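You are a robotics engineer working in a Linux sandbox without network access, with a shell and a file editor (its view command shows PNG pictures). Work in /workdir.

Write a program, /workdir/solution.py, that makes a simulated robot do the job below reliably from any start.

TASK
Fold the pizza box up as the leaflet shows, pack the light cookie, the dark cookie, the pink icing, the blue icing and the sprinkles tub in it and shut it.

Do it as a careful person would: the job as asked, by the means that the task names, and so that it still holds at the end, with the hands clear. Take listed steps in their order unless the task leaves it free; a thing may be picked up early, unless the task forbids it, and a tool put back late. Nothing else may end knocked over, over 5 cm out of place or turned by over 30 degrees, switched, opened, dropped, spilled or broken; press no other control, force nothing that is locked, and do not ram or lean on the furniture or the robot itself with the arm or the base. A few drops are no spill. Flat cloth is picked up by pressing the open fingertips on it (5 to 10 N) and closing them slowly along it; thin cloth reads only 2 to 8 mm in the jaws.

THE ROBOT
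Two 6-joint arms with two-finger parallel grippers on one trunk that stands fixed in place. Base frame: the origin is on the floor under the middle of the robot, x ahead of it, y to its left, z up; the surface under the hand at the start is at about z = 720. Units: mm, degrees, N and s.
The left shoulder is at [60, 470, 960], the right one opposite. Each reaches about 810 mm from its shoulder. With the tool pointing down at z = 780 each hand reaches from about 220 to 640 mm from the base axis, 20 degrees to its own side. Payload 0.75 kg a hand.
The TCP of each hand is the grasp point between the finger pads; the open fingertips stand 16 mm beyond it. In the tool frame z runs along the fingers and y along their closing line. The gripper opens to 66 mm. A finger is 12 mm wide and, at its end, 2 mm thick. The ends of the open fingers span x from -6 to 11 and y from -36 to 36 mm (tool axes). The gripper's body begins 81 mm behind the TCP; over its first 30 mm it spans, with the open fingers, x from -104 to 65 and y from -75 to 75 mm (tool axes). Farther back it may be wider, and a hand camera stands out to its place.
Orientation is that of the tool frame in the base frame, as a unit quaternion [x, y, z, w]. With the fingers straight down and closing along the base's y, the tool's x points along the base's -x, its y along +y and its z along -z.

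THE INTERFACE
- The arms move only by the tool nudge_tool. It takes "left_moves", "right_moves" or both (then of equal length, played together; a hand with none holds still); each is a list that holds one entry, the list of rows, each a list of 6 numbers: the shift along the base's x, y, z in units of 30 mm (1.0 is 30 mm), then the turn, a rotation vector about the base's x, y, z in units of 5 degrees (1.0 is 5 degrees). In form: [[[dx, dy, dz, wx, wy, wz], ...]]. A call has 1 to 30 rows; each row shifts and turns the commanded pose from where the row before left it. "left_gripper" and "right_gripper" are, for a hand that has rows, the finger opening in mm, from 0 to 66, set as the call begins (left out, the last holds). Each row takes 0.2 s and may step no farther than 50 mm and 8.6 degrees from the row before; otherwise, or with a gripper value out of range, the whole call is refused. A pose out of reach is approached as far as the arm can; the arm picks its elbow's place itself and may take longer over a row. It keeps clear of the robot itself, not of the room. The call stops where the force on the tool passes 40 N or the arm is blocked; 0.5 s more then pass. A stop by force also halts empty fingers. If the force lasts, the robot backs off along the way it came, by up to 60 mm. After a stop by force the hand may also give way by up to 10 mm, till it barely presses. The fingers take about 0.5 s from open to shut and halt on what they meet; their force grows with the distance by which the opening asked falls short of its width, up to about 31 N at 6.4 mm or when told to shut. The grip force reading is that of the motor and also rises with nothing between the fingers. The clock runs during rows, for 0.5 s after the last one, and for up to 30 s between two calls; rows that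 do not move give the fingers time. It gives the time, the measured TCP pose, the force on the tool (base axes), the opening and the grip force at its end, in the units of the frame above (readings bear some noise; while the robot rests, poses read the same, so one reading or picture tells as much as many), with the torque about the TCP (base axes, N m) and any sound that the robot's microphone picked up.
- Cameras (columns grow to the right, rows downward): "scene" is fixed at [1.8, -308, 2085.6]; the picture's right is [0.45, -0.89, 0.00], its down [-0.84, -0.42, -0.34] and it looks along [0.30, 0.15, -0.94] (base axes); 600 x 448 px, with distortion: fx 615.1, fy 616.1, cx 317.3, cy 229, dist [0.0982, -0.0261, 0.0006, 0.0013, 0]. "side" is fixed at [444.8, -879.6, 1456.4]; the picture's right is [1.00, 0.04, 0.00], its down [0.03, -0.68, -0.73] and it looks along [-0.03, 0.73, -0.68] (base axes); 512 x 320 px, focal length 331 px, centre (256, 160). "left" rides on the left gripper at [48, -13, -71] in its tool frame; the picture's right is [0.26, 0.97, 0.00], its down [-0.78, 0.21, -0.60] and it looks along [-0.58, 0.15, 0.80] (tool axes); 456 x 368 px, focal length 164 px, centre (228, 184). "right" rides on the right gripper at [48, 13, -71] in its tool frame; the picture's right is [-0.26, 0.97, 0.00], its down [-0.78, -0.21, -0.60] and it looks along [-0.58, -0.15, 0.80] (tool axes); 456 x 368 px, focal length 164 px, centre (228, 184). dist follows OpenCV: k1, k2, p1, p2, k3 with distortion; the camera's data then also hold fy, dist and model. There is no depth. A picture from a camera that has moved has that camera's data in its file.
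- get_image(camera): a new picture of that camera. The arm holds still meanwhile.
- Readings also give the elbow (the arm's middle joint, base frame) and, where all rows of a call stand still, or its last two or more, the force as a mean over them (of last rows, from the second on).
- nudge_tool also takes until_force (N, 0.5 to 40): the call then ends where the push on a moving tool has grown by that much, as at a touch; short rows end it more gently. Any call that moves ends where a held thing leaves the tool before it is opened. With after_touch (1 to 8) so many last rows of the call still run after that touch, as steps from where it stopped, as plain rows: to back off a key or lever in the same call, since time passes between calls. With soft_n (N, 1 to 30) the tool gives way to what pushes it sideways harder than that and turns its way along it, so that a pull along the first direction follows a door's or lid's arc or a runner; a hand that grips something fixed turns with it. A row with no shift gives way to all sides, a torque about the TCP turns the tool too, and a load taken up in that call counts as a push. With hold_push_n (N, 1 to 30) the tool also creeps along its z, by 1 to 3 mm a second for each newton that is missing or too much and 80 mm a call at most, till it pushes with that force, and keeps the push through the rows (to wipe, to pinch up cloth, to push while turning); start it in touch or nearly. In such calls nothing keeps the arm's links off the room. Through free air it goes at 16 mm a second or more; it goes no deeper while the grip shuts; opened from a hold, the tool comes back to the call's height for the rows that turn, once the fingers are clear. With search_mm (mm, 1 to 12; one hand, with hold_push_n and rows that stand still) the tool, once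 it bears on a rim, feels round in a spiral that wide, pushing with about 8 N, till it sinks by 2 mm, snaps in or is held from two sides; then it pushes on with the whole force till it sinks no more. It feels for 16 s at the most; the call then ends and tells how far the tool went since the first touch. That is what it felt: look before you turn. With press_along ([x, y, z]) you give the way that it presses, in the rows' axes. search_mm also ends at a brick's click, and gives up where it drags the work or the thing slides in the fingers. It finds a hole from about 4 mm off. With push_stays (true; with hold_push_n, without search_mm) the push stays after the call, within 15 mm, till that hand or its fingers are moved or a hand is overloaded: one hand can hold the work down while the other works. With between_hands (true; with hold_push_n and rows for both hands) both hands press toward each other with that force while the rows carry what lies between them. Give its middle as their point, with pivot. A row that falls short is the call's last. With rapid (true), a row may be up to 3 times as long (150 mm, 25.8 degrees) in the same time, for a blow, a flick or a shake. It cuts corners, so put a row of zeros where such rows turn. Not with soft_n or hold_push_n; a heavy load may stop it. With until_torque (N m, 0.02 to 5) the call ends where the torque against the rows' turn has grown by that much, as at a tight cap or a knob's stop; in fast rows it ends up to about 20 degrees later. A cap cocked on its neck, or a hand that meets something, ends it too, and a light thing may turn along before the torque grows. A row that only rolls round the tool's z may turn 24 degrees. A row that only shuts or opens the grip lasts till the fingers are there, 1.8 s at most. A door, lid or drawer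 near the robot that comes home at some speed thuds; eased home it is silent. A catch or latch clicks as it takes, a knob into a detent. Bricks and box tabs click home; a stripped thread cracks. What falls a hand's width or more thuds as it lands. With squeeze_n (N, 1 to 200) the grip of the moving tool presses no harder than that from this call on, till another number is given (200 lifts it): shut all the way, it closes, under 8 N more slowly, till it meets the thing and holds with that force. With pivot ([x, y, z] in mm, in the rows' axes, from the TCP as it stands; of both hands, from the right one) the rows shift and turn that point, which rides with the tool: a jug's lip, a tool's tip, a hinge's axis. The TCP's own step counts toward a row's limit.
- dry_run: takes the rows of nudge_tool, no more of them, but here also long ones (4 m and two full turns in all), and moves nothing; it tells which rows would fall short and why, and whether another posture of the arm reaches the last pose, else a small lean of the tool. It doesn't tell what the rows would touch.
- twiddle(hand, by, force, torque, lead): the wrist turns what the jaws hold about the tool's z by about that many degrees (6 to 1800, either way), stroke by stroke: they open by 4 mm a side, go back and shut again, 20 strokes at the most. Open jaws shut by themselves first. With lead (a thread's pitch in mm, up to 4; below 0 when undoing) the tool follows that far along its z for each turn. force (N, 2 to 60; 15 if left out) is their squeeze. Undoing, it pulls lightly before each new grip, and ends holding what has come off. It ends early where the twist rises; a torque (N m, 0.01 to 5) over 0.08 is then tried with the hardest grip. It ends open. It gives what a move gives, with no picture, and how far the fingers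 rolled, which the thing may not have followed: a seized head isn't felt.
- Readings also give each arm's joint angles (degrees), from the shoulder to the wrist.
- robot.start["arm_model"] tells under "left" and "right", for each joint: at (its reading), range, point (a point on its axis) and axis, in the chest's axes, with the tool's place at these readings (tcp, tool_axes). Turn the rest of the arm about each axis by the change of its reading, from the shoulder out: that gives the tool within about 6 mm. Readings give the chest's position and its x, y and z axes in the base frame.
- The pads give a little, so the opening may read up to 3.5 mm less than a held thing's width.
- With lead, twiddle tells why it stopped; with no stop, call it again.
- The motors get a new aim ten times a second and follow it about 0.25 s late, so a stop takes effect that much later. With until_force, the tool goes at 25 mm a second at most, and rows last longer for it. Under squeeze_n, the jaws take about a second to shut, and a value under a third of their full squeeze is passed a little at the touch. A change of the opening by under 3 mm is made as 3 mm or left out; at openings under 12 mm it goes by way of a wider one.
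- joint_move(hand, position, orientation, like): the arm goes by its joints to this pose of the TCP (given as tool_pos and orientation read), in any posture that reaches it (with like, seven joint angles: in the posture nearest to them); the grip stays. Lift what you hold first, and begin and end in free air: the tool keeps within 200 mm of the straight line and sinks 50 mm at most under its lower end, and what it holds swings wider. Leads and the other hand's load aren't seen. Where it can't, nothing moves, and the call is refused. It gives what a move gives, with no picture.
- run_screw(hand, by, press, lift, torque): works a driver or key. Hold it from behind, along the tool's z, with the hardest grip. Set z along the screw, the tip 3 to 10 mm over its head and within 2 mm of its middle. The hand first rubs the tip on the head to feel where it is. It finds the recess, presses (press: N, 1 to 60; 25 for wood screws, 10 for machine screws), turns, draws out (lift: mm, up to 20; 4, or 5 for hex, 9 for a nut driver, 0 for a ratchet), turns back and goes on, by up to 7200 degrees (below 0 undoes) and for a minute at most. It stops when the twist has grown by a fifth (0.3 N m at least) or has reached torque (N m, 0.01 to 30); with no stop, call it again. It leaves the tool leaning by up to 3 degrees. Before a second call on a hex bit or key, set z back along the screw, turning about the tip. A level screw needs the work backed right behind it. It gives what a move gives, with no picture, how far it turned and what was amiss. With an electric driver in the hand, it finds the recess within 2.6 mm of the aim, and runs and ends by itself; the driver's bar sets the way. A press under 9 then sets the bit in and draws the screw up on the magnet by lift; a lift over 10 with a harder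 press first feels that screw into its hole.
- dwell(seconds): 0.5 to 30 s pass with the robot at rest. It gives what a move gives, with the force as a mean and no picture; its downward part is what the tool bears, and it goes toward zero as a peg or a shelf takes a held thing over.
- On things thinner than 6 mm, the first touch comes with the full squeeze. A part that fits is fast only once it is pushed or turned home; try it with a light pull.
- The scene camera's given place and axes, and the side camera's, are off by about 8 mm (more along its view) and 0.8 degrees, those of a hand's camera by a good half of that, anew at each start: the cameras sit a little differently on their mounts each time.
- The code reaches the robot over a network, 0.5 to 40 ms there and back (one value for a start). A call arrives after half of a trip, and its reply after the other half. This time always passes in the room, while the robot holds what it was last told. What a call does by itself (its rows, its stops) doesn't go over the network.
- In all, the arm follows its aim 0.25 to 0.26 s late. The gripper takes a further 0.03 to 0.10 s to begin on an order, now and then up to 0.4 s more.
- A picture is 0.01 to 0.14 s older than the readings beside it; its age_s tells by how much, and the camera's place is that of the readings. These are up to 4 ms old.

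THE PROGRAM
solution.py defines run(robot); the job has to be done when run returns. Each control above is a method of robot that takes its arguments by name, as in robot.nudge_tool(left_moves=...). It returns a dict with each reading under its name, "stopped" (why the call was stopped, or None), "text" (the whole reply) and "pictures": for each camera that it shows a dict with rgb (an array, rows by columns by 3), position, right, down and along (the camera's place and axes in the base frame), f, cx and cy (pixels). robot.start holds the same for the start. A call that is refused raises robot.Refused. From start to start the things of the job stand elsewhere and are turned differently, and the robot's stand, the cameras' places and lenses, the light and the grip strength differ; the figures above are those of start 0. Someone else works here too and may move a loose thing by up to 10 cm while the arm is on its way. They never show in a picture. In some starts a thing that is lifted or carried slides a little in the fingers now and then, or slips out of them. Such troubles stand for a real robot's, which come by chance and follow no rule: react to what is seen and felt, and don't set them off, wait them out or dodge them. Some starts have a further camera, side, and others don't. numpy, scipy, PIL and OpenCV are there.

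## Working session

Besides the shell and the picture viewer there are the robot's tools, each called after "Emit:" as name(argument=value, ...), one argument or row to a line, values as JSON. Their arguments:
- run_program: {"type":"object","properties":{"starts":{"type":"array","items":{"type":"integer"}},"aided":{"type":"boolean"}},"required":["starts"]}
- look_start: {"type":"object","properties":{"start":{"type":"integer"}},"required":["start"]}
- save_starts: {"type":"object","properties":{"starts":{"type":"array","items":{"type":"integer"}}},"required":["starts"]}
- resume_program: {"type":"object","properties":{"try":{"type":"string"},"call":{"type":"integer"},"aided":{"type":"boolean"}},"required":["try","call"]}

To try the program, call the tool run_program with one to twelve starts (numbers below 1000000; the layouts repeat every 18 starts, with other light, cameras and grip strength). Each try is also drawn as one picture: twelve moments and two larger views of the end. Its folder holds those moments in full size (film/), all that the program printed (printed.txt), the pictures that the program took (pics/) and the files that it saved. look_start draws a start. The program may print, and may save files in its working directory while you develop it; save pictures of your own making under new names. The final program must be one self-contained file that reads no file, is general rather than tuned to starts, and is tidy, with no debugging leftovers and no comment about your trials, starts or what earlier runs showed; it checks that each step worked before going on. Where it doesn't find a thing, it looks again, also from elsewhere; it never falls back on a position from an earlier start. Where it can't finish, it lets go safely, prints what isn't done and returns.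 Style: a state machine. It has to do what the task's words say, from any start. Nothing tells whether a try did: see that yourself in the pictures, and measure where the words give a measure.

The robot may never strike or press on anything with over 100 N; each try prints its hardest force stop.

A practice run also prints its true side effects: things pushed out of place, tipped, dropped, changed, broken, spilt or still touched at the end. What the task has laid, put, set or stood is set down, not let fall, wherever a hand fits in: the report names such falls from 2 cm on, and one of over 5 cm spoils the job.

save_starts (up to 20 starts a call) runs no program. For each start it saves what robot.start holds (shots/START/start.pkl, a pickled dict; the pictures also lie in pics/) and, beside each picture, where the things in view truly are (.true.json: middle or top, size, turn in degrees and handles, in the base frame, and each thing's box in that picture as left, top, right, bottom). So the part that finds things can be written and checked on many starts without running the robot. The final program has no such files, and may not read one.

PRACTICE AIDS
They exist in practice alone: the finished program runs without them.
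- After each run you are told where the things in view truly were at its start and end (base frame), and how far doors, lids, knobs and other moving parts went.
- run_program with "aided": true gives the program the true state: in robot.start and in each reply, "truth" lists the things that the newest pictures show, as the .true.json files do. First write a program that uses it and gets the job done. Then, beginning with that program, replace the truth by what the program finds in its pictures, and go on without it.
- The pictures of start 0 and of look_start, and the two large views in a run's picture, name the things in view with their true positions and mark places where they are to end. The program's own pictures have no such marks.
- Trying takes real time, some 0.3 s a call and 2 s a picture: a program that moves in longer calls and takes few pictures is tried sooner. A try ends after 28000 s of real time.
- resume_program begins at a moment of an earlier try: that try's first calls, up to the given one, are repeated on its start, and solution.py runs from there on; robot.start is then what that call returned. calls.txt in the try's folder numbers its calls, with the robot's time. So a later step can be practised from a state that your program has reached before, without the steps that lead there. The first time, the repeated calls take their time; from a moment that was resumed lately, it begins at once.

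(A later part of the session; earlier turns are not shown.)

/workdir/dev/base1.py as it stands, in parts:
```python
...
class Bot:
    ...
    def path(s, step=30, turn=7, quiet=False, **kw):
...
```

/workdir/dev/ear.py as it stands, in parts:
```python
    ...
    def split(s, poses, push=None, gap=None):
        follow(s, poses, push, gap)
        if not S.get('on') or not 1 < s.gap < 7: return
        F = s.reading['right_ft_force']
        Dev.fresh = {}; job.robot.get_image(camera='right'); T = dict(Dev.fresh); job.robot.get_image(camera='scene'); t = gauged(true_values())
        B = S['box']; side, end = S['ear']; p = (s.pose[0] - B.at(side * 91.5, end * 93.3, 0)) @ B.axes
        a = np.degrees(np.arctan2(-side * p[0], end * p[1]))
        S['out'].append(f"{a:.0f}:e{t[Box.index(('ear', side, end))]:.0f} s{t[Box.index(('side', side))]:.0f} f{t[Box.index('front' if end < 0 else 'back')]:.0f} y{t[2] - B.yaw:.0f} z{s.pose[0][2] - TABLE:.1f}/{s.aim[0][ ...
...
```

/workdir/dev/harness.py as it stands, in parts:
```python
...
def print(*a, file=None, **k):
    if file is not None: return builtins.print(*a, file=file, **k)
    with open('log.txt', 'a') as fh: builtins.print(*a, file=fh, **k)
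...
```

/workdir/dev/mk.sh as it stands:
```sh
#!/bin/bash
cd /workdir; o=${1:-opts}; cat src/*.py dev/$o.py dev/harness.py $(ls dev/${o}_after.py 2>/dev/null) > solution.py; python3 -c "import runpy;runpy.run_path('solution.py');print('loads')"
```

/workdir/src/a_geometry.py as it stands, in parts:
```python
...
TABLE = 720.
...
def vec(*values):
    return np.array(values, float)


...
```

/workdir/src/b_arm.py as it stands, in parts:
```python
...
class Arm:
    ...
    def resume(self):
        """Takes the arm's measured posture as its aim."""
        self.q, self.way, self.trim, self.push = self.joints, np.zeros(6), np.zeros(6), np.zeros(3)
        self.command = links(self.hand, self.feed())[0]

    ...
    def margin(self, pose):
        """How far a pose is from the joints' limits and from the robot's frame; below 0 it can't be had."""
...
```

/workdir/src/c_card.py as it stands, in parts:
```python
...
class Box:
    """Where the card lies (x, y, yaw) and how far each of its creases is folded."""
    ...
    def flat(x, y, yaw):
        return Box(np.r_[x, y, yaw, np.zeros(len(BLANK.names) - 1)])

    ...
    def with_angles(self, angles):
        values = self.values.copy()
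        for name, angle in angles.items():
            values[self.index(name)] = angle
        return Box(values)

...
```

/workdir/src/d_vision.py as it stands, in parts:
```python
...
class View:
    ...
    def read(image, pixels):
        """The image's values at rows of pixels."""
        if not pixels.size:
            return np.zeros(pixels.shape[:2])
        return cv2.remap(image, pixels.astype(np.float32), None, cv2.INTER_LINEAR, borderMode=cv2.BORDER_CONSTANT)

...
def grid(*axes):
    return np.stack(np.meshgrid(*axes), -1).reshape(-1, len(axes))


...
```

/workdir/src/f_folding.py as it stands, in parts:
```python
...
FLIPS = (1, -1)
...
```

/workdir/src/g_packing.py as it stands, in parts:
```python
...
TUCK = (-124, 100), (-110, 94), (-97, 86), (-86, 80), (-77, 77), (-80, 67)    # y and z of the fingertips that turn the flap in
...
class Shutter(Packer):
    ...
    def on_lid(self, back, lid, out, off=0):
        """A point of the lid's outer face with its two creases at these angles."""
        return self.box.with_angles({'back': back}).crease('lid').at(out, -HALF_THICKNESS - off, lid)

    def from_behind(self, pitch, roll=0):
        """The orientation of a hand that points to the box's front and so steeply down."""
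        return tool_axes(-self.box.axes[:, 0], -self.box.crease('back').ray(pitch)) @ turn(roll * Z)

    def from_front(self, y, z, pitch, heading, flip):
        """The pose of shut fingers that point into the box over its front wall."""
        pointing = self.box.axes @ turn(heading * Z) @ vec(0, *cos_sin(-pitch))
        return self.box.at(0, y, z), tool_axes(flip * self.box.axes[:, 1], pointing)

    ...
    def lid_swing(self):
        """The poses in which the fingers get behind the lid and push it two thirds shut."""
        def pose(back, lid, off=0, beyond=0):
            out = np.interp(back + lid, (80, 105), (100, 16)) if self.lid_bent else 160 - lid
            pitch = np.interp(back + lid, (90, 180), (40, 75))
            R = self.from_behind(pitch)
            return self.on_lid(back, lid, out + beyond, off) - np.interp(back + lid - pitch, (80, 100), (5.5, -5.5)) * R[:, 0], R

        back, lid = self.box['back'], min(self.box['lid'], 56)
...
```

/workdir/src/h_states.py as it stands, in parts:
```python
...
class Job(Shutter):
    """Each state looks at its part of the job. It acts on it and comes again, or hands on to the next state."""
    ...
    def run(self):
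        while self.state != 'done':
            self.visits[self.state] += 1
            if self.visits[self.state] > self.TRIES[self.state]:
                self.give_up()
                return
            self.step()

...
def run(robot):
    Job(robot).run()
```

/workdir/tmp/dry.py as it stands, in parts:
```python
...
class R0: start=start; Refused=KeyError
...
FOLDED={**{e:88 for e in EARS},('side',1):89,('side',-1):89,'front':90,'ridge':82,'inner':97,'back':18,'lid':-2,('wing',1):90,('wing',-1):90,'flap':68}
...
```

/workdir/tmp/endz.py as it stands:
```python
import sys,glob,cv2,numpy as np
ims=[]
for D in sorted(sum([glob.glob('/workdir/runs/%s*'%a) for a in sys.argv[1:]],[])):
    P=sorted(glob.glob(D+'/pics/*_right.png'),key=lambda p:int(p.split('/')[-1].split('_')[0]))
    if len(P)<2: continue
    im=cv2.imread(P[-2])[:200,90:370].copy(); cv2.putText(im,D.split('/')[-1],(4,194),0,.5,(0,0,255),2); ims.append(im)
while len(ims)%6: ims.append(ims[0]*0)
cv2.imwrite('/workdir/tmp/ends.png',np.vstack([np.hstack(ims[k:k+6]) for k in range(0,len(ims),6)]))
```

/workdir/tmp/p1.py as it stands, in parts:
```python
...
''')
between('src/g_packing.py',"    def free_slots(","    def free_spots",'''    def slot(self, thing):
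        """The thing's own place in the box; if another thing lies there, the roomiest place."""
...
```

```bash
cd /workdir; cat runs/121_start213/printed.txt | head; tail -60 runs/121_start213/calls.txt | awk '{printf "%s:%s:%s ", $1,$2,$4}'; echo; ls runs/121_start213 runs/121_start220; cat runs/121_start220/printed.txt | head; python3 tmp/endz.py 121
```

```text
Not done: lid
947:1499.9:joint_move 948:1500.0:get_image 949:1502.2:nudge_tool 950:1503.6:nudge_tool 951:1505.3:nudge_tool 952:1506.5:nudge_tool 953:1508.0:nudge_tool 954:1510.6:joint_move 955:1510.6:get_image 956:1512.3:nudge_tool 957:1514.9:joint_move 958:1514.9:get_image 959:1517.4:nudge_tool 960:1518.7:nudge_tool 961:1520.2:nudge_tool 962:1521.4:nudge_tool 963:1522.9:nudge_tool 964:1525.7:joint_move 965:1525.7:get_image 966:1527.4:nudge_tool 967:1530.1:joint_move 968:1530.2:get_image 969:1532.5:nudge_tool 970:1533.8:nudge_tool 971:1535.1:nudge_tool 972:1536.2:nudge_tool 973:1537.8:nudge_tool 974:1540.4:joint_move 975:1540.5:get_image 976:1542.2:nudge_tool 977:1544.8:joint_move 978:1544.9:get_image 979:1547.3:nudge_tool 980:1548.7:nudge_tool 981:1550.0:nudge_tool 982:1551.1:nudge_tool 983:1552.7:nudge_tool 984:1555.3:joint_move 985:1555.3:get_image 986:1556.8:nudge_tool 987:1559.4:joint_move 988:1559.5:get_image 989:1561.8:nudge_tool 990:1563.1:nudge_tool 991:1564.7:nudge_tool 992:1565.8:nudge_tool 993:1567.3:nudge_tool 994:1570.1:joint_move 995:1570.1:get_image 996:1571.8:nudge_tool 997:1574.5:joint_move 998:1574.5:get_image 999:1577.0:nudge_tool 1000:1578.3:nudge_tool 1001:1580.1:nudge_tool 1002:1581.2:nudge_tool 1003:1582.8:nudge_tool 1004:1584.1:nudge_tool 1005:1585.7:nudge_tool 1006:1588.3:joint_move 
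runs/121_start213:
calls.txt
film
film.png
pics
printed.txt
solution.py

runs/121_start220:
calls.txt
film
film.png
pics
printed.txt
solution.py
front_wall: the right hand has lost its hold
Not done: front_wall, back_wall, wings, flap, packing, lid
```

View /workdir/runs/121_start213/film.png

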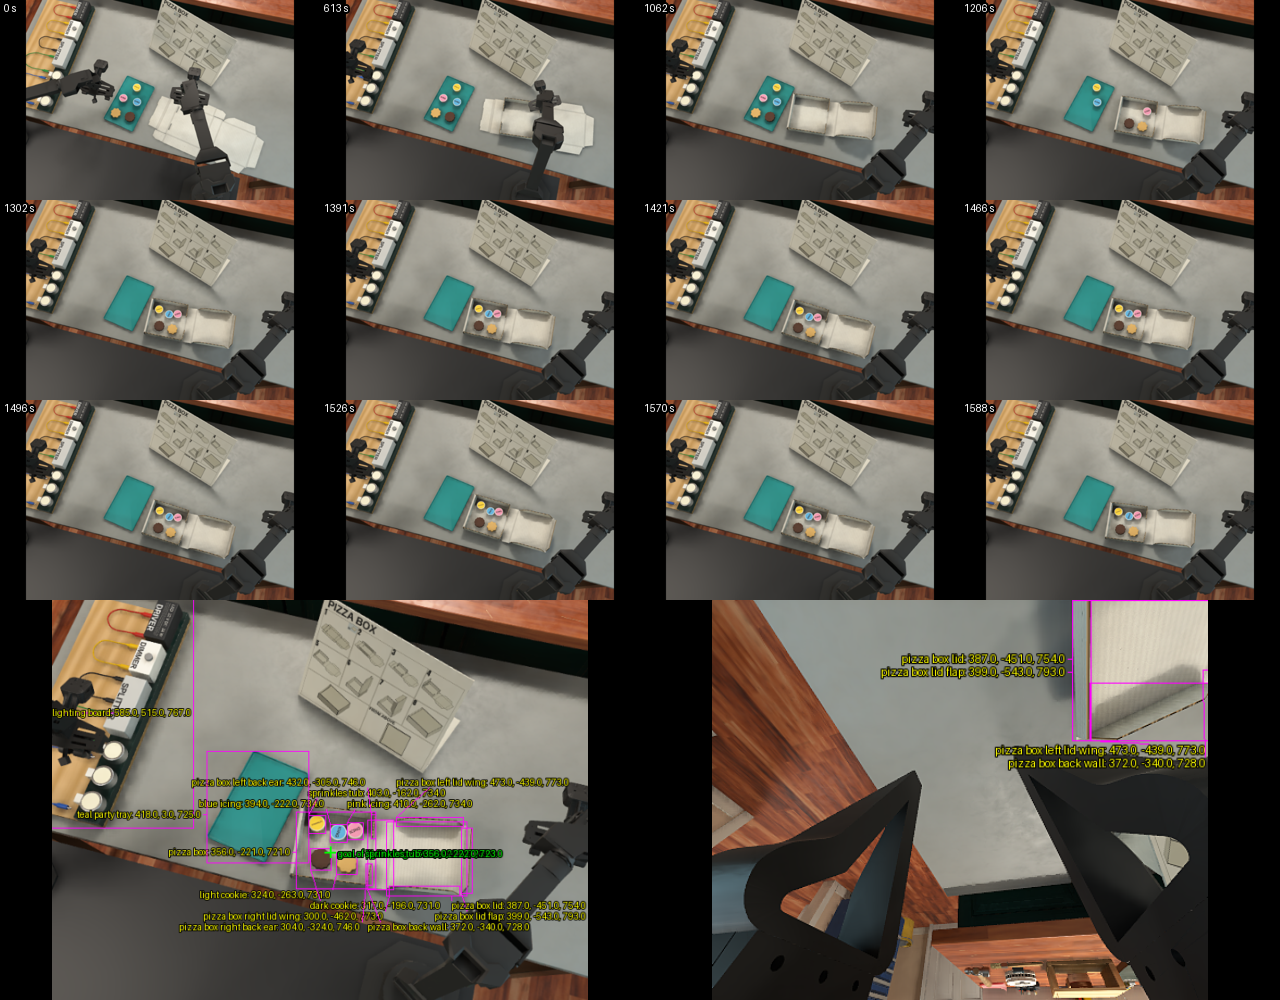

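View /workdir/runs/121_start220/film.png

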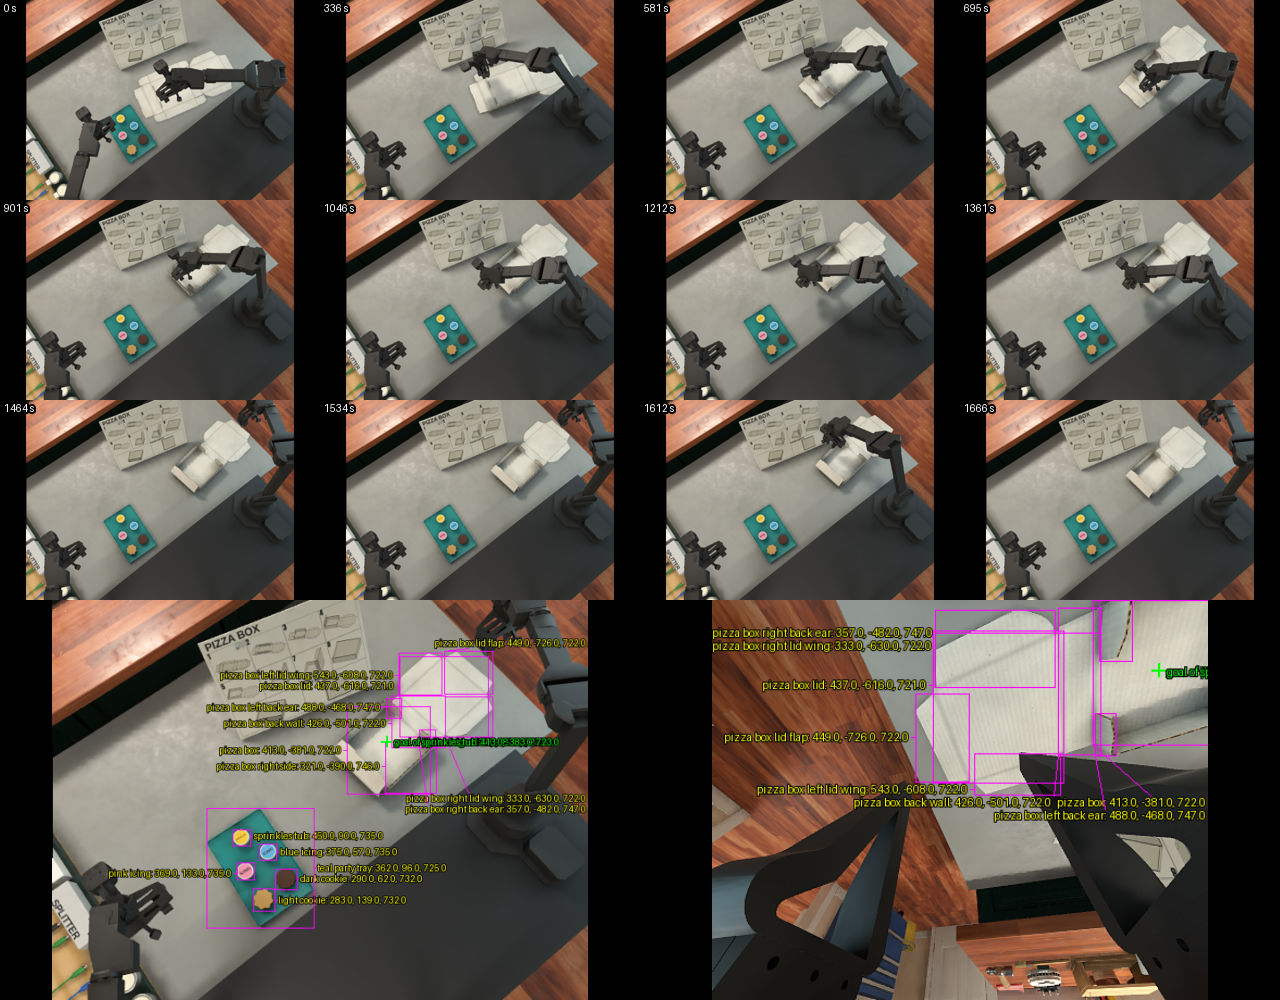

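View /workdir/tmp/ends.png

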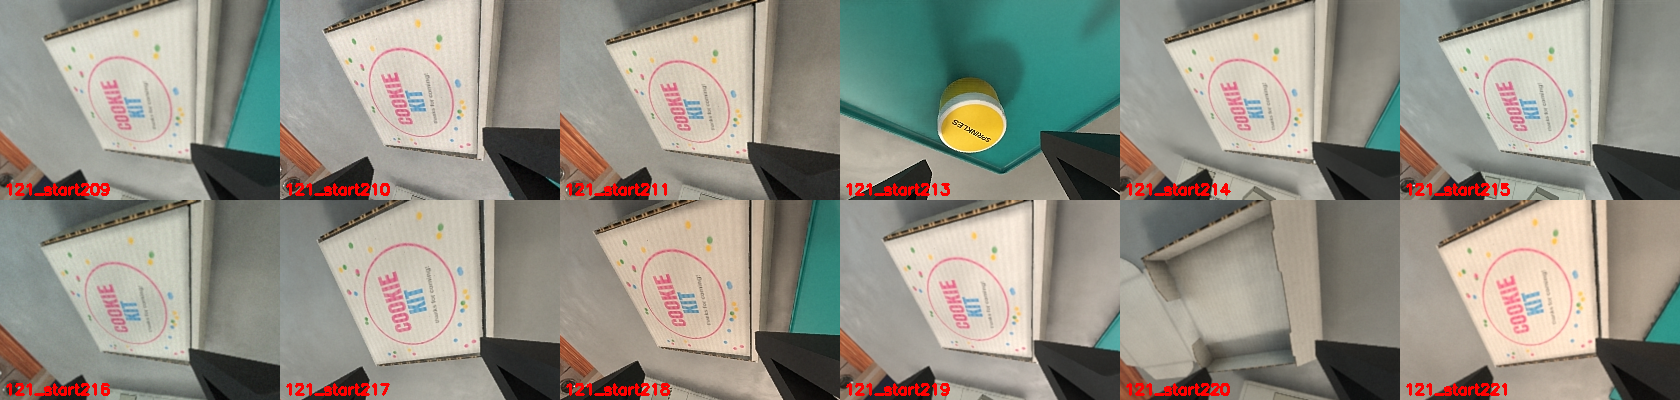

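```bash
cd /workdir && cat tmp/t83.py; cat tmp/lib2.py; ls tmp | tr '\n' ' ' | cut -c1-1500; awk '$1>=395 && $1<=560 {printf "%s:%s:%s ", $1,$2,substr($4,1,1)}' runs/121_start220/calls.txt; echo; ls runs/121_start220/pics | sed -n '95,150p' | grep png | tr '\n' ' '
```

```text
import sys; sys.argv=sys.argv[:1]
from dry import *
import dry as D
rng=np.random.default_rng(1)
for k in range(60):
    back,lid,flap=((49,51,54),(55,56,54),(44,46,50),(33,38,60))[k%4]; place=tuple((vec(380,-140,183)+rng.uniform(-1,1,3)*(45,100,14)).round())
    print(back,lid,flap,[int(p) for p in place],end=' '); dry(8,place,'lid',{**FOLDED,'back':back,'lid':lid,'flap':flap},loud=False)
import sys, json, glob, pickle, time
def srcs(*names): return ''.join(open(f).read() for n in names for f in sorted(glob.glob(f'/workdir/src/{n}_*.py')))
def loadpic(f):
    import cv2
    d=json.load(open(f.replace('.png','.json'))); d['rgb']=cv2.imread(f)[:,:,::-1].copy(); return d
def records(run):
    out=[]
    with open(glob.glob(f'/workdir/runs/{run}*/looks.pkl')[0],'rb') as f:
        while True:
            try: out.append(pickle.load(f))
            except EOFError: return out
def mkviews(r, G):
    import cv2, numpy as np
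    rig=G['Rig'].__new__(G['Rig']); rig.values=r['rig'].copy(); rig.nominal=r['nominal']
    return [G['View'](rig,c,{**p,'rgb':cv2.imdecode(p['rgb'],1)},j) for c,p,j in r['views']]
def short(n): return n[:2] if isinstance(n, str) else n[0][0] + 'NF'[n[1] < 0] + ('' if len(n) < 3 else 'bf'[n[2] < 0])
a.png all.pkl b.png body.pkl body.py body2.py body3.py cal.pkl cols.pkl cr d_vision_old.py dry.py dv_a.py dv_b.py e1.py e100.py e101.py e2.py e70.py e71.py e72.py e73.py e74.py e77.py ed.py ends.png ends.py endz.py f0.png f105.png f14.png f21.png f28.png f35.png f7.png f84.png f91.png f98.png ff.py hang.py j.py j2.py k.py lay.py lay2.py layouts.pkl lib.py lib2.py moved.py ov.png ov.py p.py p1.py p2.py p3.py p4.py p5.py p6.py p7.py p8.py p9.py pack_after.txt pack_before.txt pics.py pinch.py place.py place2.py place3.py place4.py place_back.pkl place_ears.pkl place_far.pkl place_flap.pkl place_front.pkl place_near.pkl place_sides.pkl pnp.pkl r.py reach.py reach_map.py rg.pkl s1.py s2.py s3.py s4.py s5.py scenes0.png scenes1.png t.py t1.py t10.py t11.py t2.py t20.py t21.py t22.py t23.py t24.py t25.py t26.py t3.py t30.py t31.py t4.py t40.py t41.py t42.py t43.py t5.py t50.py t51.py t52.py t53.py t54.py t55.py t56.py t6.py t7.py t8.py t80.py t81.py t82.py t83.py t9.py tab.py top.py top2.py v.png z.py z206.png 
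395:659.2:g 396:662.0:n 397:662.0:g 398:664.6:n 399:664.6:g 400:667.3:n 401:667.3:g 402:676.4:d 403:679.3:n 404:681.7:n 405:683.2:n 406:684.6:j 407:686.9:n 408:686.9:g 409:688.7:j 410:689.4:n 411:689.4:g 412:690.7:j 413:690.7:g 414:693.2:n 415:695.1:j 416:695.1:g 417:697.2:n 418:698.5:n 419:699.2:n 420:702.6:n 421:711.1:d 422:714.4:n 423:716.4:n 424:717.9:n 425:719.4:j 426:720.7:n 427:720.7:g 428:722.5:j 429:723.2:n 430:723.2:g 431:724.5:j 432:724.5:g 433:726.8:n 434:729.3:j 435:729.3:g 436:731.8:n 437:733.1:n 438:736.5:n 439:745.0:d 440:747.5:n 441:749.4:n 442:751.2:n 443:751.9:n 444:754.7:j 445:756.0:n 446:756.0:g 447:757.9:j 448:758.6:n 449:758.6:g 450:759.9:j 451:759.9:g 452:762.1:n 453:764.4:j 454:765.1:n 455:765.1:g 456:767.2:n 457:768.5:n 458:770.3:n 459:775.0:n 460:776.3:n 461:777.6:n 462:779.2:n 463:780.7:n 464:782.4:n 465:783.9:n 466:785.5:n 467:794.0:d 468:795.9:n 469:797.4:n 470:798.1:n 471:799.7:j 472:801.0:n 473:801.0:g 474:802.9:j 475:803.6:n 476:803.6:g 477:804.9:j 478:804.9:g 479:812.5:n 480:814.6:j 481:814.6:g 482:816.8:n 483:818.3:n 484:820.8:n 485:822.1:n 486:822.8:n 487:823.5:n 488:824.7:n 489:826.0:n 490:827.2:n 491:827.9:n 492:829.2:n 493:830.5:n 494:831.4:n 495:833.4:n 496:834.9:n 497:836.3:j 498:837.6:n 499:837.6:g 500:839.5:j 501:840.2:n 502:840.2:g 503:841.5:j 504:841.5:g 505:858.1:n 506:859.9:j 507:859.9:g 508:862.3:n 509:863.5:n 510:864.4:n 511:866.4:n 512:867.9:n 513:869.3:j 514:870.7:n 515:870.7:g 516:872.5:j 517:873.2:n 518:873.2:g 519:874.5:j 520:874.5:g 521:899.5:n 522:901.3:j 523:901.3:g 524:903.7:n 525:905.0:n 526:905.9:n 527:907.8:n 528:909.4:n 529:910.8:j 530:912.1:n 531:912.1:g 532:914.0:j 533:914.7:n 534:914.7:g 535:916.0:j 536:916.0:g 537:940.0:n 538:941.8:j 539:941.8:g 540:944.2:n 541:945.4:n 542:946.4:n 543:948.3:n 544:949.9:n 545:951.3:j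 546:952.6:n 547:952.6:g 548:954.5:j 549:955.2:n 550:955.2:g 551:956.5:j 552:956.5:g 553:980.7:n 554:981.4:n 555:983.6:j 556:983.6:g 557:985.7:n 558:987.2:n 559:989.8:n 560:991.0:n 
203_scene.png 215_right.png 218_right.png 221_scene.png 224_scene.png 225_scene.png 241_scene.png 244_right.png 247_right.png 249_scene.png 252_scene.png 267_right.png 270_right.png 272_scene.png 275_scene.png 290_right.png 293_right.png 295_scene.png 298_scene.png 310_right.png 313_right.png 315_scene.png 318_scene.png 330_right.png 333_right.png 335_scene.png 338_scene.png 345_scene.png 
```

```bash
cd /workdir && cat > tmp/t84.py <<'E'
import sys; sys.argv=sys.argv[:1]
from dry import *
J=Job(R0)
def margins(place,back,lid,deeper=0):
    J.box=Box.flat(*place).with_angles({**FOLDED,'back':back,'lid':lid})
    L=max(min(J.left.margin(J.from_front(y,z,*s)) for y,z in ((-92,95),(-92,50),(-140,100),*(TUCK+vec(deeper,0)))) for s in grid((48,54),(12,25),FLIPS))
    sw=J.lid_swing(); m=[J.right.margin(p) for p in sw]
    fl=max(min(J.right.margin((J.on_lid(89,l+1,37),J.from_behind(l,roll))) for l in (61,90)) for roll in (90,-90))
    return round(L,1),np.round(m[:4]),round(min(m),1),int(np.argmin(m)),round(fl,1)
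for place in ((370,-150,183),(370,-221,183),(385,-221,189),(355,-221,177),(355,-221,189),(385,-221,177),(330,-221,183),(330,-221,170),(330,-221,195)):
    for back,lid in ((18,-2),(15,-2.5),(13,-3)):
        print(place,back,margins(place,back,lid))
E
python3 tmp/t84.py
```

```text
(370, -150, 183) 18 (np.float64(8.7), array([28., 28., 29., 33.]), np.float64(26.8), 32, np.float64(24.9))
(370, -150, 183) 15 (np.float64(8.7), array([25., -1., 27., 31.]), np.float64(-1.3), 1, np.float64(24.9))
(370, -150, 183) 13 (np.float64(8.7), array([23., -6., -2., 29.]), np.float64(-5.7), 1, np.float64(24.9))
(370, -221, 183) 18 (np.float64(11.3), array([23., 25., 26., 29.]), np.float64(22.8), 0, np.float64(28.1))
(370, -221, 183) 15 (np.float64(11.3), array([20., -1., 24., 28.]), np.float64(-1.3), 1, np.float64(28.1))
(370, -221, 183) 13 (np.float64(11.3), array([18., -6., -2., 26.]), np.float64(-5.7), 1, np.float64(28.1))
(385, -221, 189) 18 (np.float64(10.6), array([16., 19., 20., 23.]), np.float64(15.6), 0, np.float64(31.3))
(385, -221, 189) 15 (np.float64(10.6), array([13., -1., 18., 22.]), np.float64(-1.3), 1, np.float64(31.3))
(385, -221, 189) 13 (np.float64(10.6), array([11., -6., -2., 20.]), np.float64(-5.7), 1, np.float64(31.3))
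(355, -221, 177) 18 (np.float64(12.2), array([29., 29., 31., 32.]), np.float64(23.7), 32, np.float64(22.8))
(355, -221, 177) 15 (np.float64(12.2), array([26., -1., 28., 31.]), np.float64(-1.3), 1, np.float64(22.8))
(355, -221, 177) 13 (np.float64(12.2), array([24., -6., -2., 31.]), np.float64(-5.7), 1, np.float64(22.8))
(355, -221, 189) 18 (np.float64(11.3), array([19., 22., 23., 27.]), np.float64(19.1), 0, np.float64(28.4))
(355, -221, 189) 15 (np.float64(11.3), array([17., -1., 21., 25.]), np.float64(-1.3), 1, np.float64(28.4))
(355, -221, 189) 13 (np.float64(11.3), array([15., -6., -2., 23.]), np.float64(-5.7), 1, np.float64(28.4))
(385, -221, 177) 18 (np.float64(8.9), array([26., 27., 29., 32.]), np.float64(26.4), 0, np.float64(25.3))
(385, -221, 177) 15 (np.float64(8.9), array([24., -1., 26., 30.]), np.float64(-1.3), 1, np.float64(25.3))
(385, -221, 177) 13 (np.float64(8.9), array([22., -6., -2., 29.]), np.float64(-5.7), 1, np.float64(25.3))
(330, -221, 183) 18 (np.float64(11.7), array([26., 28., 29., 33.]), np.float64(25.3), 32, np.float64(24.8))
(330, -221, 183) 15 (np.float64(11.7), array([24., -1., 27., 31.]), np.float64(-1.3), 1, np.float64(24.8))
(330, -221, 183) 13 (np.float64(11.7), array([22., -6., -2., 29.]), np.float64(-5.7), 1, np.float64(24.8))
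(330, -221, 170) 18 (np.float64(12.5), array([-10.,  -5.,  -4.,  -3.]), np.float64(-10.1), 0, np.float64(16.3))
(330, -221, 170) 15 (np.float64(12.5), array([-10.,  -1.,  -5.,  -4.]), np.float64(-10.4), 0, np.float64(16.3))
(330, -221, 170) 13 (np.float64(12.5), array([-11.,  -6.,  -2.,  -4.]), np.float64(-10.6), 0, np.float64(16.3))
(330, -221, 195) 18 (np.float64(8.2), array([17., 20., 21., 25.]), np.float64(16.6), 0, np.float64(26.7))
(330, -221, 195) 15 (np.float64(8.2), array([14., -1., 19., 23.]), np.float64(-1.3), 1, np.float64(26.7))
(330, -221, 195) 13 (np.float64(8.2), array([12., -6., -2., 22.]), np.float64(-5.7), 1, np.float64(26.7))
```

```bash
cd /workdir && python3 - <<'E'
import cv2,numpy as np,glob
D='runs/121_start220/pics/'
P=sorted(glob.glob(D+'*_right.png'),key=lambda p:int(p.split('/')[-1].split('_')[0]))
P=[p for p in P if 440<int(p.split('/')[-1].split('_')[0])<720][:16]
ims=[]
for p in P:
    im=cv2.imread(p)[:260,40:420].copy(); cv2.putText(im,p.split('/')[-1],(4,250),0,.6,(0,0,255),2); ims.append(im)
while len(ims)%4: ims.append(ims[0]*0)
cv2.imwrite('tmp/a.png',np.vstack([np.hstack(ims[k:k+4]) for k in range(0,len(ims),4)]))
E
cat runs/121_start220/pics/473_right.json | head -c 900; echo; sed -n '479,497p' runs/121_start220/calls.txt; cat dev/opts.py dev/o5.py | head -40; cat dev/lock.py | head -30
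```

```text
479 812.5 s nudge_tool
480 814.6 s joint_move
481 814.6 s get_image
482 816.8 s nudge_tool
483 818.3 s nudge_tool
484 820.8 s nudge_tool
485 822.1 s nudge_tool
486 822.8 s nudge_tool
487 823.5 s nudge_tool
488 824.7 s nudge_tool
489 826.0 s nudge_tool
490 827.2 s nudge_tool
491 827.9 s nudge_tool
492 829.2 s nudge_tool
493 830.5 s nudge_tool
494 831.4 s nudge_tool
495 833.4 s nudge_tool
496 834.9 s nudge_tool
497 836.3 s joint_move


USE_TRUTH, EXTRA, STOP_AT = False, False, None
LOUD = 'move_blank move_box start_side lift_side stand_side fold_ear tip_over raise_front roll_front lock_front seat_tabs level_ridge fold_wing fold_flap transfer shut_lid press_lid'.split()
VERBOSE = {'shut_lid': True, 'transfer': True, 'start_side': True, 'lift_side': True, 'stand_side': True, 'lock_front': True, 'fold_wing': True, 'fold_ear': True}
def MAIN(job):
    job.run()


USE_TRUTH, EXTRA, STOP_AT = False, False, None
LOUD = 'move_blank move_box start_side lift_side stand_side fold_ear tip_over raise_front roll_front lock_front seat_tabs level_ridge fold_wing fold_flap transfer shut_lid press_lid'.split()
VERBOSE = {'shut_lid': ('scene', 'back', 'lid', 'flap', ('wing', 1), ('wing', -1), ('ear', 1, 1), ('ear', -1, 1))}
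def MAIN(job):
    job.run()


USE_TRUTH, EXTRA, STOP_AT = False, False, "back_wall"
LOUD = 'roll_front lock_front seat_tabs level_ridge'.split()
VERBOSE = {'lock_front': ('right', 'front', 'ridge', 'inner')}
LAND, LAST = 29, 30
def MAIN(job):
    job.run()cat: runs/121_start220/pics/473_right.json: No such file or directory
```

View /workdir/tmp/a.png

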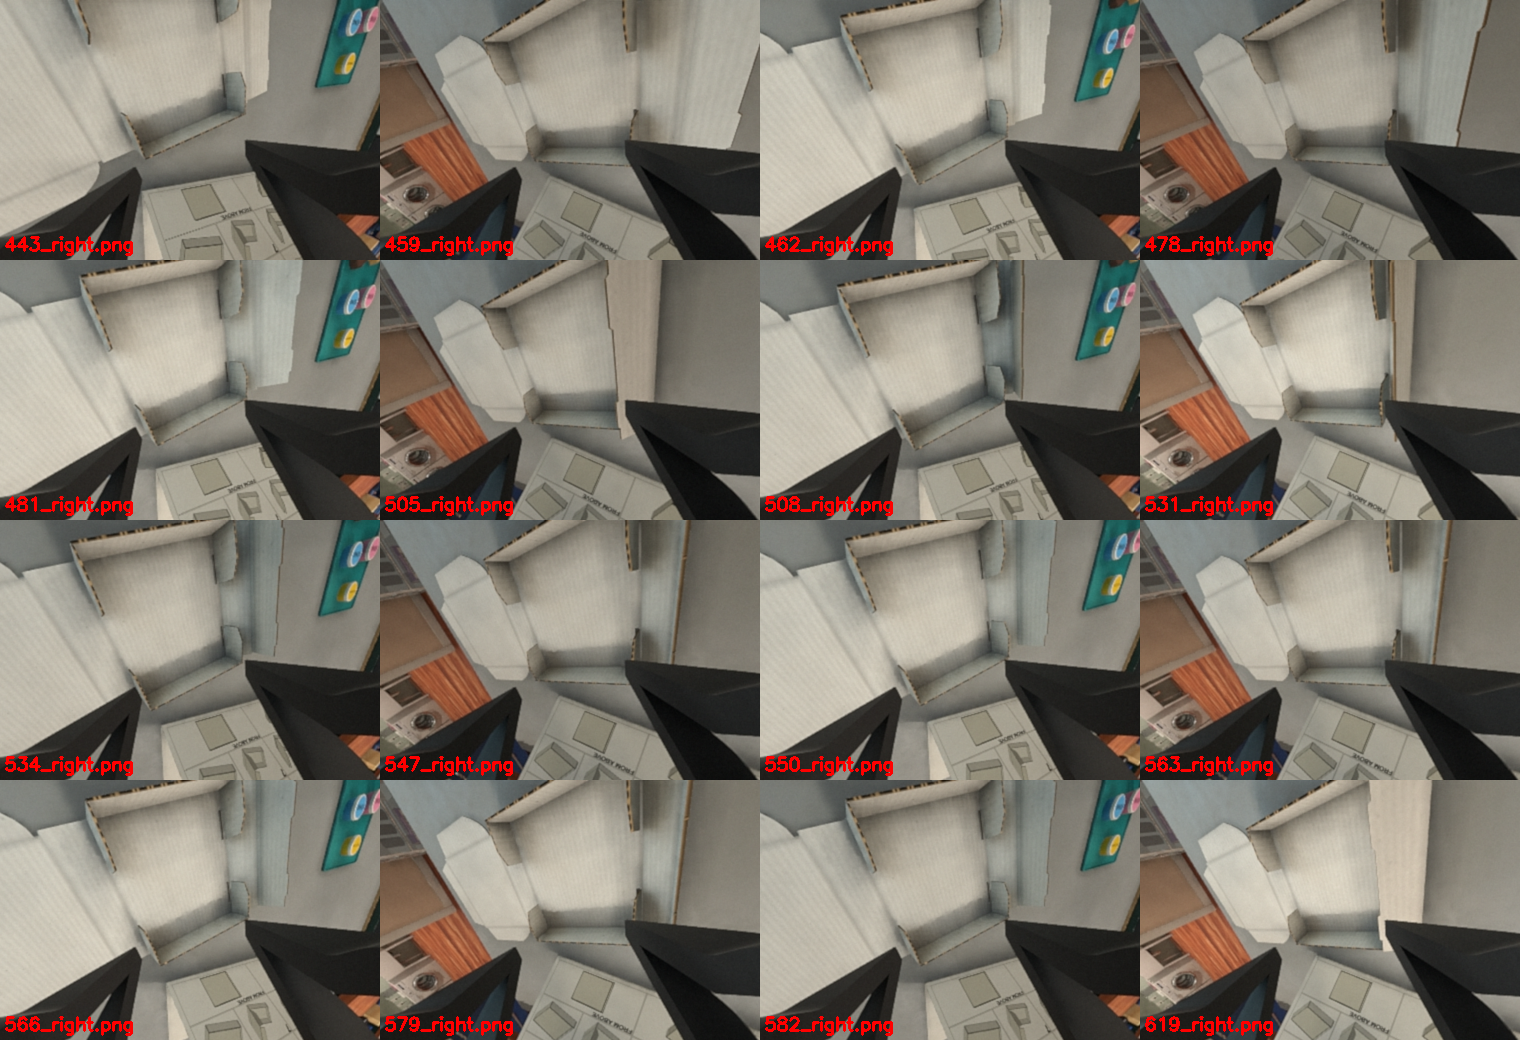

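```bash
cd /workdir && cat tmp/ed.py; python3 - <<'E'
import sys; sys.path.insert(0,'tmp')
s=open('src/g_packing.py').read()
old="""            return self.on_lid(back, lid, out + beyond, off) - np.interp(back + lid - pitch, (80, 100), (5.5, -5.5)) * R[:, 0], R
"""
new="""            tip = self.on_lid(back, lid, out + beyond, off) - np.interp(back + lid - pitch, (80, 100), (5.5, -5.5)) * R[:, 0]
            return vec(*tip[:2], max(tip[2], TABLE + 27)), R
"""
assert old in s
open('src/g_packing.py','w').write(s.replace(old,new))
E
python3 tmp/t84.py | head -9
cat > dev/o8.py <<'E'


USE_TRUTH, EXTRA, STOP_AT = False, False, "back_wall"
LOUD = 'move_box tip_over raise_front roll_front lock_front seat_tabs level_ridge'.split()
VERBOSE = {'lock_front': True, 'roll_front': True}
def MAIN(job):
    job.TRIES['front_wall'] = 7
    job.run()
E
dev/mk.sh o8; grep -h -B1 'shut_lid' runs/*/log.txt | grep -o 'ba=[0-9]*' | sort | uniq -c
```

```text
def sub(p,a,b,n=1):
    p='/workdir/'+p; s=open(p).read(); assert a in s,(p,a); open(p,'w').write(s.replace(a,b) if n==0 else s.replace(a,b,n))
def between(p,a,b,new):
    p='/workdir/'+p; s=open(p).read(); i=s.index(a); j=s.index(b,i) if b else len(s); open(p,'w').write(s[:i]+new+s[j:])
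(370, -150, 183) 18 (np.float64(8.7), array([28., 28., 29., 33.]), np.float64(26.8), 32, np.float64(24.9))
(370, -150, 183) 15 (np.float64(8.7), array([25., 27., 27., 31.]), np.float64(24.9), 0, np.float64(24.9))
(370, -150, 183) 13 (np.float64(8.7), array([24., 27., 27., 29.]), np.float64(23.8), 0, np.float64(24.9))
(370, -221, 183) 18 (np.float64(11.3), array([23., 25., 26., 29.]), np.float64(22.8), 0, np.float64(28.1))
(370, -221, 183) 15 (np.float64(11.3), array([20., 24., 24., 28.]), np.float64(20.2), 0, np.float64(28.1))
(370, -221, 183) 13 (np.float64(11.3), array([19., 24., 24., 26.]), np.float64(19.1), 0, np.float64(28.1))
(385, -221, 189) 18 (np.float64(10.6), array([16., 19., 20., 23.]), np.float64(15.6), 0, np.float64(31.3))
(385, -221, 189) 15 (np.float64(10.6), array([13., 18., 18., 22.]), np.float64(13.1), 0, np.float64(31.3))
(385, -221, 189) 13 (np.float64(10.6), array([12., 18., 18., 20.]), np.float64(12.1), 0, np.float64(31.3))
loads
      1 ba=19
      1 ba=30
      2 ba=49
      2 ba=87
```

Emit:
run_program(
  starts=[220],
  aided=true,
)

```text
start 220: the program ran to its end; ended at 799 s after 494 calls; force stops 0; side effects: none; picture: runs/122_start220/film.png
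truly, at the start (base frame, mm): pizza box middle [411.0, -230.0, 721.0], turned 166.0 degrees; light cookie middle [283.0, 139.0, 732.0], turned -94.0 degrees; pizza box inside top [411.0, -231.0, 723.0], turned 166.0 degrees; dark cookie middle [290.0, 62.0, 732.0], turned -74.0 degrees; pink icing middle [369.0, 133.0, 735.0], turned -94.0 degrees; blue icing middle [375.0, 57.0, 735.0], turned -94.0 degrees; sprinkles tub middle [450.0, 90.0, 735.0], turned -94.0 degrees; teal party tray middle [362.0, 96.0, 725.0], turned -94.0 degrees; pizza box right side middle [299.0, -202.0, 721.0], turned to 0.0 degrees (shut 90.0, open 0.0); pizza box right front ear middle [329.0, -83.0, 721.0], turned to -0.0 degrees (shut 90.0, open 0.0); pizza box front wall middle [440.0, -113.0, 721.0], turned to -0.0 degrees (shut 90.0, open 0.0); pizza box wall top middle [447.0, -86.0, 721.0], turned to -0.0 degrees (shut 90.0, open 0.0); pizza box inner wall middle [453.0, -60.0, 721.0], turned to 0.0 degrees (shut 90.0, open 0.0); pizza box right back ear middle [270.0, -318.0, 721.0], turned to 0.0 degrees (shut 90.0, open 0.0); pizza box back wall middle [382.0, -347.0, 721.0], turned to -0.0 degrees (shut 90.0, open 0.0); pizza box left side middle [523.0, -258.0, 721.0], turned to 0.0 degrees (shut 90.0, open 0.0)
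truly, at the end (base frame, mm): pizza box middle [416.0, -401.0, 722.0], turned -176.0 degrees; light cookie middle [283.0, 139.0, 732.0], turned -94.0 degrees; pizza box inside top [416.0, -402.0, 723.0], turned -176.0 degrees; dark cookie middle [290.0, 62.0, 732.0], turned -74.0 degrees; pink icing middle [369.0, 133.0, 735.0], turned -94.0 degrees; blue icing middle [375.0, 57.0, 735.0], turned -94.0 degrees; sprinkles tub middle [450.0, 90.0, 735.0], turned -94.0 degrees; pizza box lid middle [431.0, -636.0, 721.0], turned to 0.0 degrees (shut 90.0, open 0.0); pizza box lid flap middle [439.0, -747.0, 722.0], turned to 0.1 degrees (shut 90.0, open 0.0); pizza box right lid wing middle [326.0, -647.0, 722.0], turned to 0.8 degrees (shut 90.0, open 0.0); pizza box left lid wing middle [537.0, -633.0, 722.0], turned to 0.4 degrees (shut 90.0, open 0.0); pizza box right back ear middle [357.0, -498.0, 746.0], turned to 89.7 degrees (shut 90.0, open 0.0); pizza box back wall middle [424.0, -521.0, 722.0], turned to -0.0 degrees (shut 90.0, open 0.0); pizza box left back ear middle [487.0, -489.0, 746.0], turned to 90.1 degrees (shut 90.0, open 0.0); pizza box right side middle [324.0, -407.0, 746.0], turned to 88.8 degrees (shut 90.0, open 0.0); teal party tray middle [362.0, 96.0, 725.0], turned -94.0 degrees
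truly, parts that move: pizza box right side turns from 90 (shut) to 0 (open) degrees: 0 at the start, 0 to 141.8 on the way, 88.8 at the end; pizza box right front ear turns from 90 (shut) to 0 (open) degrees: -0 at the start, -15.3 to 153.1 on the way, 89.6 at the end; pizza box front wall turns from 90 (shut) to 0 (open) degrees: -0 at the start, -3.9 to 90.7 on the way, 89.5 at the end; pizza box wall top turns from 90 (shut) to 0 (open) degrees: -0 at the start, -0 to 97.9 on the way, 79.6 at the end; pizza box inner wall turns from 90 (shut) to 0 (open) degrees: 0 at the start, 0 to 107.4 on the way, 99.4 at the end; pizza box right back ear turns from 90 (shut) to 0 (open) degrees: 0 at the start, -15.2 to 151.8 on the way, 89.7 at the end; pizza box back wall turns from 90 (shut) to 0 (open) degrees: -0 at the start, -2.2 to 3.4 on the way, -0 at the end; pizza box left side turns from 90 (shut) to 0 (open) degrees: 0 at the start, 0 to 145.3 on the way, 88.8 at the end
```

```bash
cd /workdir; grep -n -A200 'raise_front' runs/122_start220/log.txt | cut -c1-150 | cut -d- -f2-; tail -8 runs/122_start220/steps.txt
```

```text
23:671s#411 raise_front
   moved [-3 -2 -1] err [ 1.  -0.8  0.1] fr=50(+1) wF=0(+4)
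706s#430 roll_front
707s#431 r [ 40 290 232] e [-1  3  2] F [-5  4 -4] g 34.0 34.0 0.0 
710s#433 r [   1 -180  104] e [1 0 0] F [-3 -3  5] g  34.0 0.1 
712s#435 r [   0 -152   67] e [ 0  0 -2] F [-3 -5  5] g  34.0 0.1 
714s#436 r [   0 -150   66] e [ 0  1 -3] F [-1 -1  4] g 0.0 1.8 33.2 
716s#437 r [   0 -130   79] e [ 0 -1 -1] F [-13 -10  -2] g  1.8 32.7 
720s#438 r [  0 -51  67] e [ 0 -2 -2] F [12 -5  9] g  1.8 32.9 
722s#439 r [  0 -45  61] e [ 0 -1  1] F [-9  3 -5] g 10.0 10.3 2.1 
723s#440 r [ -1 -40  51] e [-1  0  1] F [-11   3  -3] g 17.0 17.8 2.2 
724s#441 r [ -1 -36  43] e [-1  0  2] F [-11   4  -4] g 24.0 24.3 1.5 
726s#442 r [ -1 -33  35] e [-1  1  2] F [-10   4  -4] g 30.0 30.8 1.4 
728s#443 r [ -2 -34  32] e [-2  1  4] F [-11   4   0] g 30.0 30.4 0.9 
729s#444 r [ -3 -37  28] e [-3  2  4] F [-7  2  0] g 30.0 30.4 0.7 
731s#445 r [ -5 -42  25] e [-5  2  5] F [7 3 1] g 30.0 30.2 0.0 
741s#447 r [ -1 -31  52] e [-1 -1  0] F [ 3 -2 -8] g  30.2 0.1 
743s#448 r [ -1 -31 102] e [-1  0  0] F [  2   0 -10] g  30.2 0.0 
   moved [ 4 -8 -1] err [0.6 0.1 0.1] fr=52(-1) ri=57(+2) in=18(+1) wF=0(+4)
750s#457 lock_front
755s#458 r [ 41 281 234] e [-2  3  4] F [-2  0 -4] g 64.0 66.1 0.0 
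759s#461 r [   0 -135   63] e [ 0 -1  0] F [-3 -4  5] g  66.1 0.1 
761s#462 r [   0 -115   59] e [ 0 -2  0] F [-13  -9  -4] g  66.1 0.0 
763s#463 r [  0 -90  38] e [ 0 -1  2] F [-4 -4 15] g  66.1 0.0 
764s#464 r [ -1 -76  38] e [-1  0  1] F [-14  -5  -4] g 43.89087582198785 45.5 4.5 
766s#465 r [ -1 -78  34] e [-1 -1  3] F [ 7  4 14] g 41.440893997371425 41.6 0.0 
767s#466 r [ -1 -79  26] e [-1  0  0] F [11  5  6] g 38.16984971137705 38.7 1.0 
768s#467 r [ -2 -82  22] e [-2 -2  0] F [11  4  7] g 34.63765973817876 34.9 1.5 
769s#468 r [ -3 -84  19] e [-3 -2  0] F [12  5  5] g 30.588866149047014 31.0 0.7 
770s#469 r [ -2 -85  16] e [-2  0  0] F [10  5  8] g 26.102274105759793 26.5 1.2 
771s#470 r [ -3 -86  16] e [-3  1  2] F [ 9  5 14] g 21.265210019016806 20.9 29.7 
772s#471 r [ -3 -87  16] e [-3  3  4] F [11  8 17] g 16.171821839187714 20.9 19.7 
773s#472 r [ -5 -92  19] e [-2  2  2] F [ 4  3 -8] g 0.0 18.2 23.3 
774s#473 r [ -5 -95  20] e [-2 -2  3] F [ 0  0 -6] g 0.0 8.3 31.9 
775s#474 r [ -6 -96  19] e [ 0 -1 -1] F [-13  -6  -6] g  8.3 33.2 
776s#475 r [ -5 -95  20] e [0 0 1] F [-14  -6  -5] g  8.6 33.0 
776s#476 r [ -6 -95  21] e [-1 -1  1] F [-9 -4 -3] g  9.2 32.6 
776s#476 heard: click, click
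778s#477 r [ -6 -95  21] e [-1  0  2] F [-2  0  0] g 40.0 40.3 0.1 
779s#478 r [ -6 -95  76] e [-1  0  1] F [ 2  2 -9] g  40.3 0.1 
   moved [ 2  2 -1] err [ 0.9 -0.4 -0. ] fr=90(-0) ri=80(+5) in=99(+3) eNf=90(+9) eFf=90(+9) wF=0(+5)
786s#486 level_ridge
   moved [-2 -1  0] err [0.7 0.5 0.3] ri=80(+4) wF=0(+5)
799s#494 end done cpu 78
384 630.3 ears
392 637.3 front_wall
403 664.1 front_wall
421 696.6 front_wall
448 742.7 front_wall
478 779.2 front_wall
492 797.3 front_wall
494 799.1 back_wall
```

```bash
cd /workdir && cat > dev/o8.py <<'E'


USE_TRUTH, EXTRA, STOP_AT = False, False, "back_wall"
FROM = ('122_start220', 448)
LOUD = 'move_box tip_over raise_front roll_front lock_front seat_tabs level_ridge'.split()
VERBOSE = {'lock_front': ('right', 'front', 'ridge', 'inner', ('ear', 1, -1), ('ear', -1, -1))}
def MAIN(job):
    for a in (job.left, job.right): a.resume()
    job.TRIES['front_wall'] = 2
    job.run()
E
dev/mk.sh o8
```

```text
loads
```

Emit:
resume_program(
  try="121_start220",
  call=470,
  aided=true,
)

```text
start 220: the program ran to its end; ended at 894 s after 73 calls; force stops 0; side effects: none; picture: runs/123_start220/film.png
truly, at the start (base frame, mm): pizza box middle [411.0, -230.0, 721.0], turned 166.0 degrees; light cookie middle [283.0, 139.0, 732.0], turned -94.0 degrees; pizza box inside top [411.0, -231.0, 723.0], turned 166.0 degrees; dark cookie middle [290.0, 62.0, 732.0], turned -74.0 degrees; pink icing middle [369.0, 133.0, 735.0], turned -94.0 degrees; blue icing middle [375.0, 57.0, 735.0], turned -94.0 degrees; sprinkles tub middle [450.0, 90.0, 735.0], turned -94.0 degrees; teal party tray middle [362.0, 96.0, 725.0], turned -94.0 degrees; pizza box right side middle [299.0, -202.0, 721.0], turned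 to 0.0 degrees (shut 90.0, open 0.0); pizza box right front ear middle [329.0, -83.0, 721.0], turned to -0.0 degrees (shut 90.0, open 0.0); pizza box front wall middle [440.0, -113.0, 721.0], turned to -0.0 degrees (shut 90.0, open 0.0); pizza box wall top middle [447.0, -86.0, 721.0], turned to -0.0 degrees (shut 90.0, open 0.0); pizza box inner wall middle [453.0, -60.0, 721.0], turned to 0.0 degrees (shut 90.0, open 0.0); pizza box right back ear middle [270.0, -318.0, 721.0], turned to 0.0 degrees (shut 90.0, open 0.0); pizza box back wall middle [382.0, -347.0, 721.0], turned to -0.0 degrees (shut 90.0, open 0.0); pizza box left side middle [523.0, -258.0, 721.0], turned to 0.0 degrees (shut 90.0, open 0.0)
truly, at the end (base frame, mm): pizza box middle [432.0, -431.0, 722.0], turned -176.0 degrees; light cookie middle [283.0, 139.0, 732.0], turned -94.0 degrees; pizza box inside top [432.0, -433.0, 723.0], turned -176.0 degrees; dark cookie middle [290.0, 62.0, 732.0], turned -74.0 degrees; pink icing middle [369.0, 133.0, 735.0], turned -94.0 degrees; blue icing middle [375.0, 57.0, 735.0], turned -94.0 degrees; sprinkles tub middle [450.0, 90.0, 735.0], turned -94.0 degrees; pizza box lid middle [447.0, -667.0, 721.0], turned to 0.0 degrees (shut 90.0, open 0.0); pizza box right lid wing middle [341.0, -677.0, 722.0], turned to 0.5 degrees (shut 90.0, open 0.0); pizza box right back ear middle [372.0, -529.0, 747.0], turned to 88.8 degrees (shut 90.0, open 0.0); pizza box lid flap middle [454.0, -778.0, 722.0], turned to 0.1 degrees (shut 90.0, open 0.0); pizza box back wall middle [439.0, -552.0, 721.0], turned to -0.0 degrees (shut 90.0, open 0.0); pizza box left lid wing middle [553.0, -663.0, 722.0], turned to 0.5 degrees (shut 90.0, open 0.0); pizza box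 left back ear middle [503.0, -520.0, 747.0], turned to 90.0 degrees (shut 90.0, open 0.0); pizza box right side middle [339.0, -437.0, 746.0], turned to 86.7 degrees (shut 90.0, open 0.0); pizza box left side middle [524.0, -425.0, 746.0], turned to 86.5 degrees (shut 90.0, open 0.0)
truly, parts that move: pizza box right side turns from 90 (shut) to 0 (open) degrees: 0 at the start, 0 to 144.9 on the way, 86.7 at the end; pizza box right front ear turns from 90 (shut) to 0 (open) degrees: -0 at the start, -20 to 152.2 on the way, 88.1 at the end; pizza box front wall turns from 90 (shut) to 0 (open) degrees: -0 at the start, -3.6 to 90.6 on the way, 52 at the end; pizza box wall top turns from 90 (shut) to 0 (open) degrees: -0 at the start, -0 to 97.7 on the way, 39.4 at the end; pizza box inner wall turns from 90 (shut) to 0 (open) degrees: 0 at the start, 0 to 79.5 on the way, 45.4 at the end; pizza box right back ear turns from 90 (shut) to 0 (open) degrees: 0 at the start, -20.4 to 150.3 on the way, 88.8 at the end; pizza box back wall turns from 90 (shut) to 0 (open) degrees: -0 at the start, -2.2 to 3.5 on the way, -0 at the end; pizza box left side turns from 90 (shut) to 0 (open) degrees: 0 at the start, 0 to 144.9 on the way, 86.5 at the end
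```

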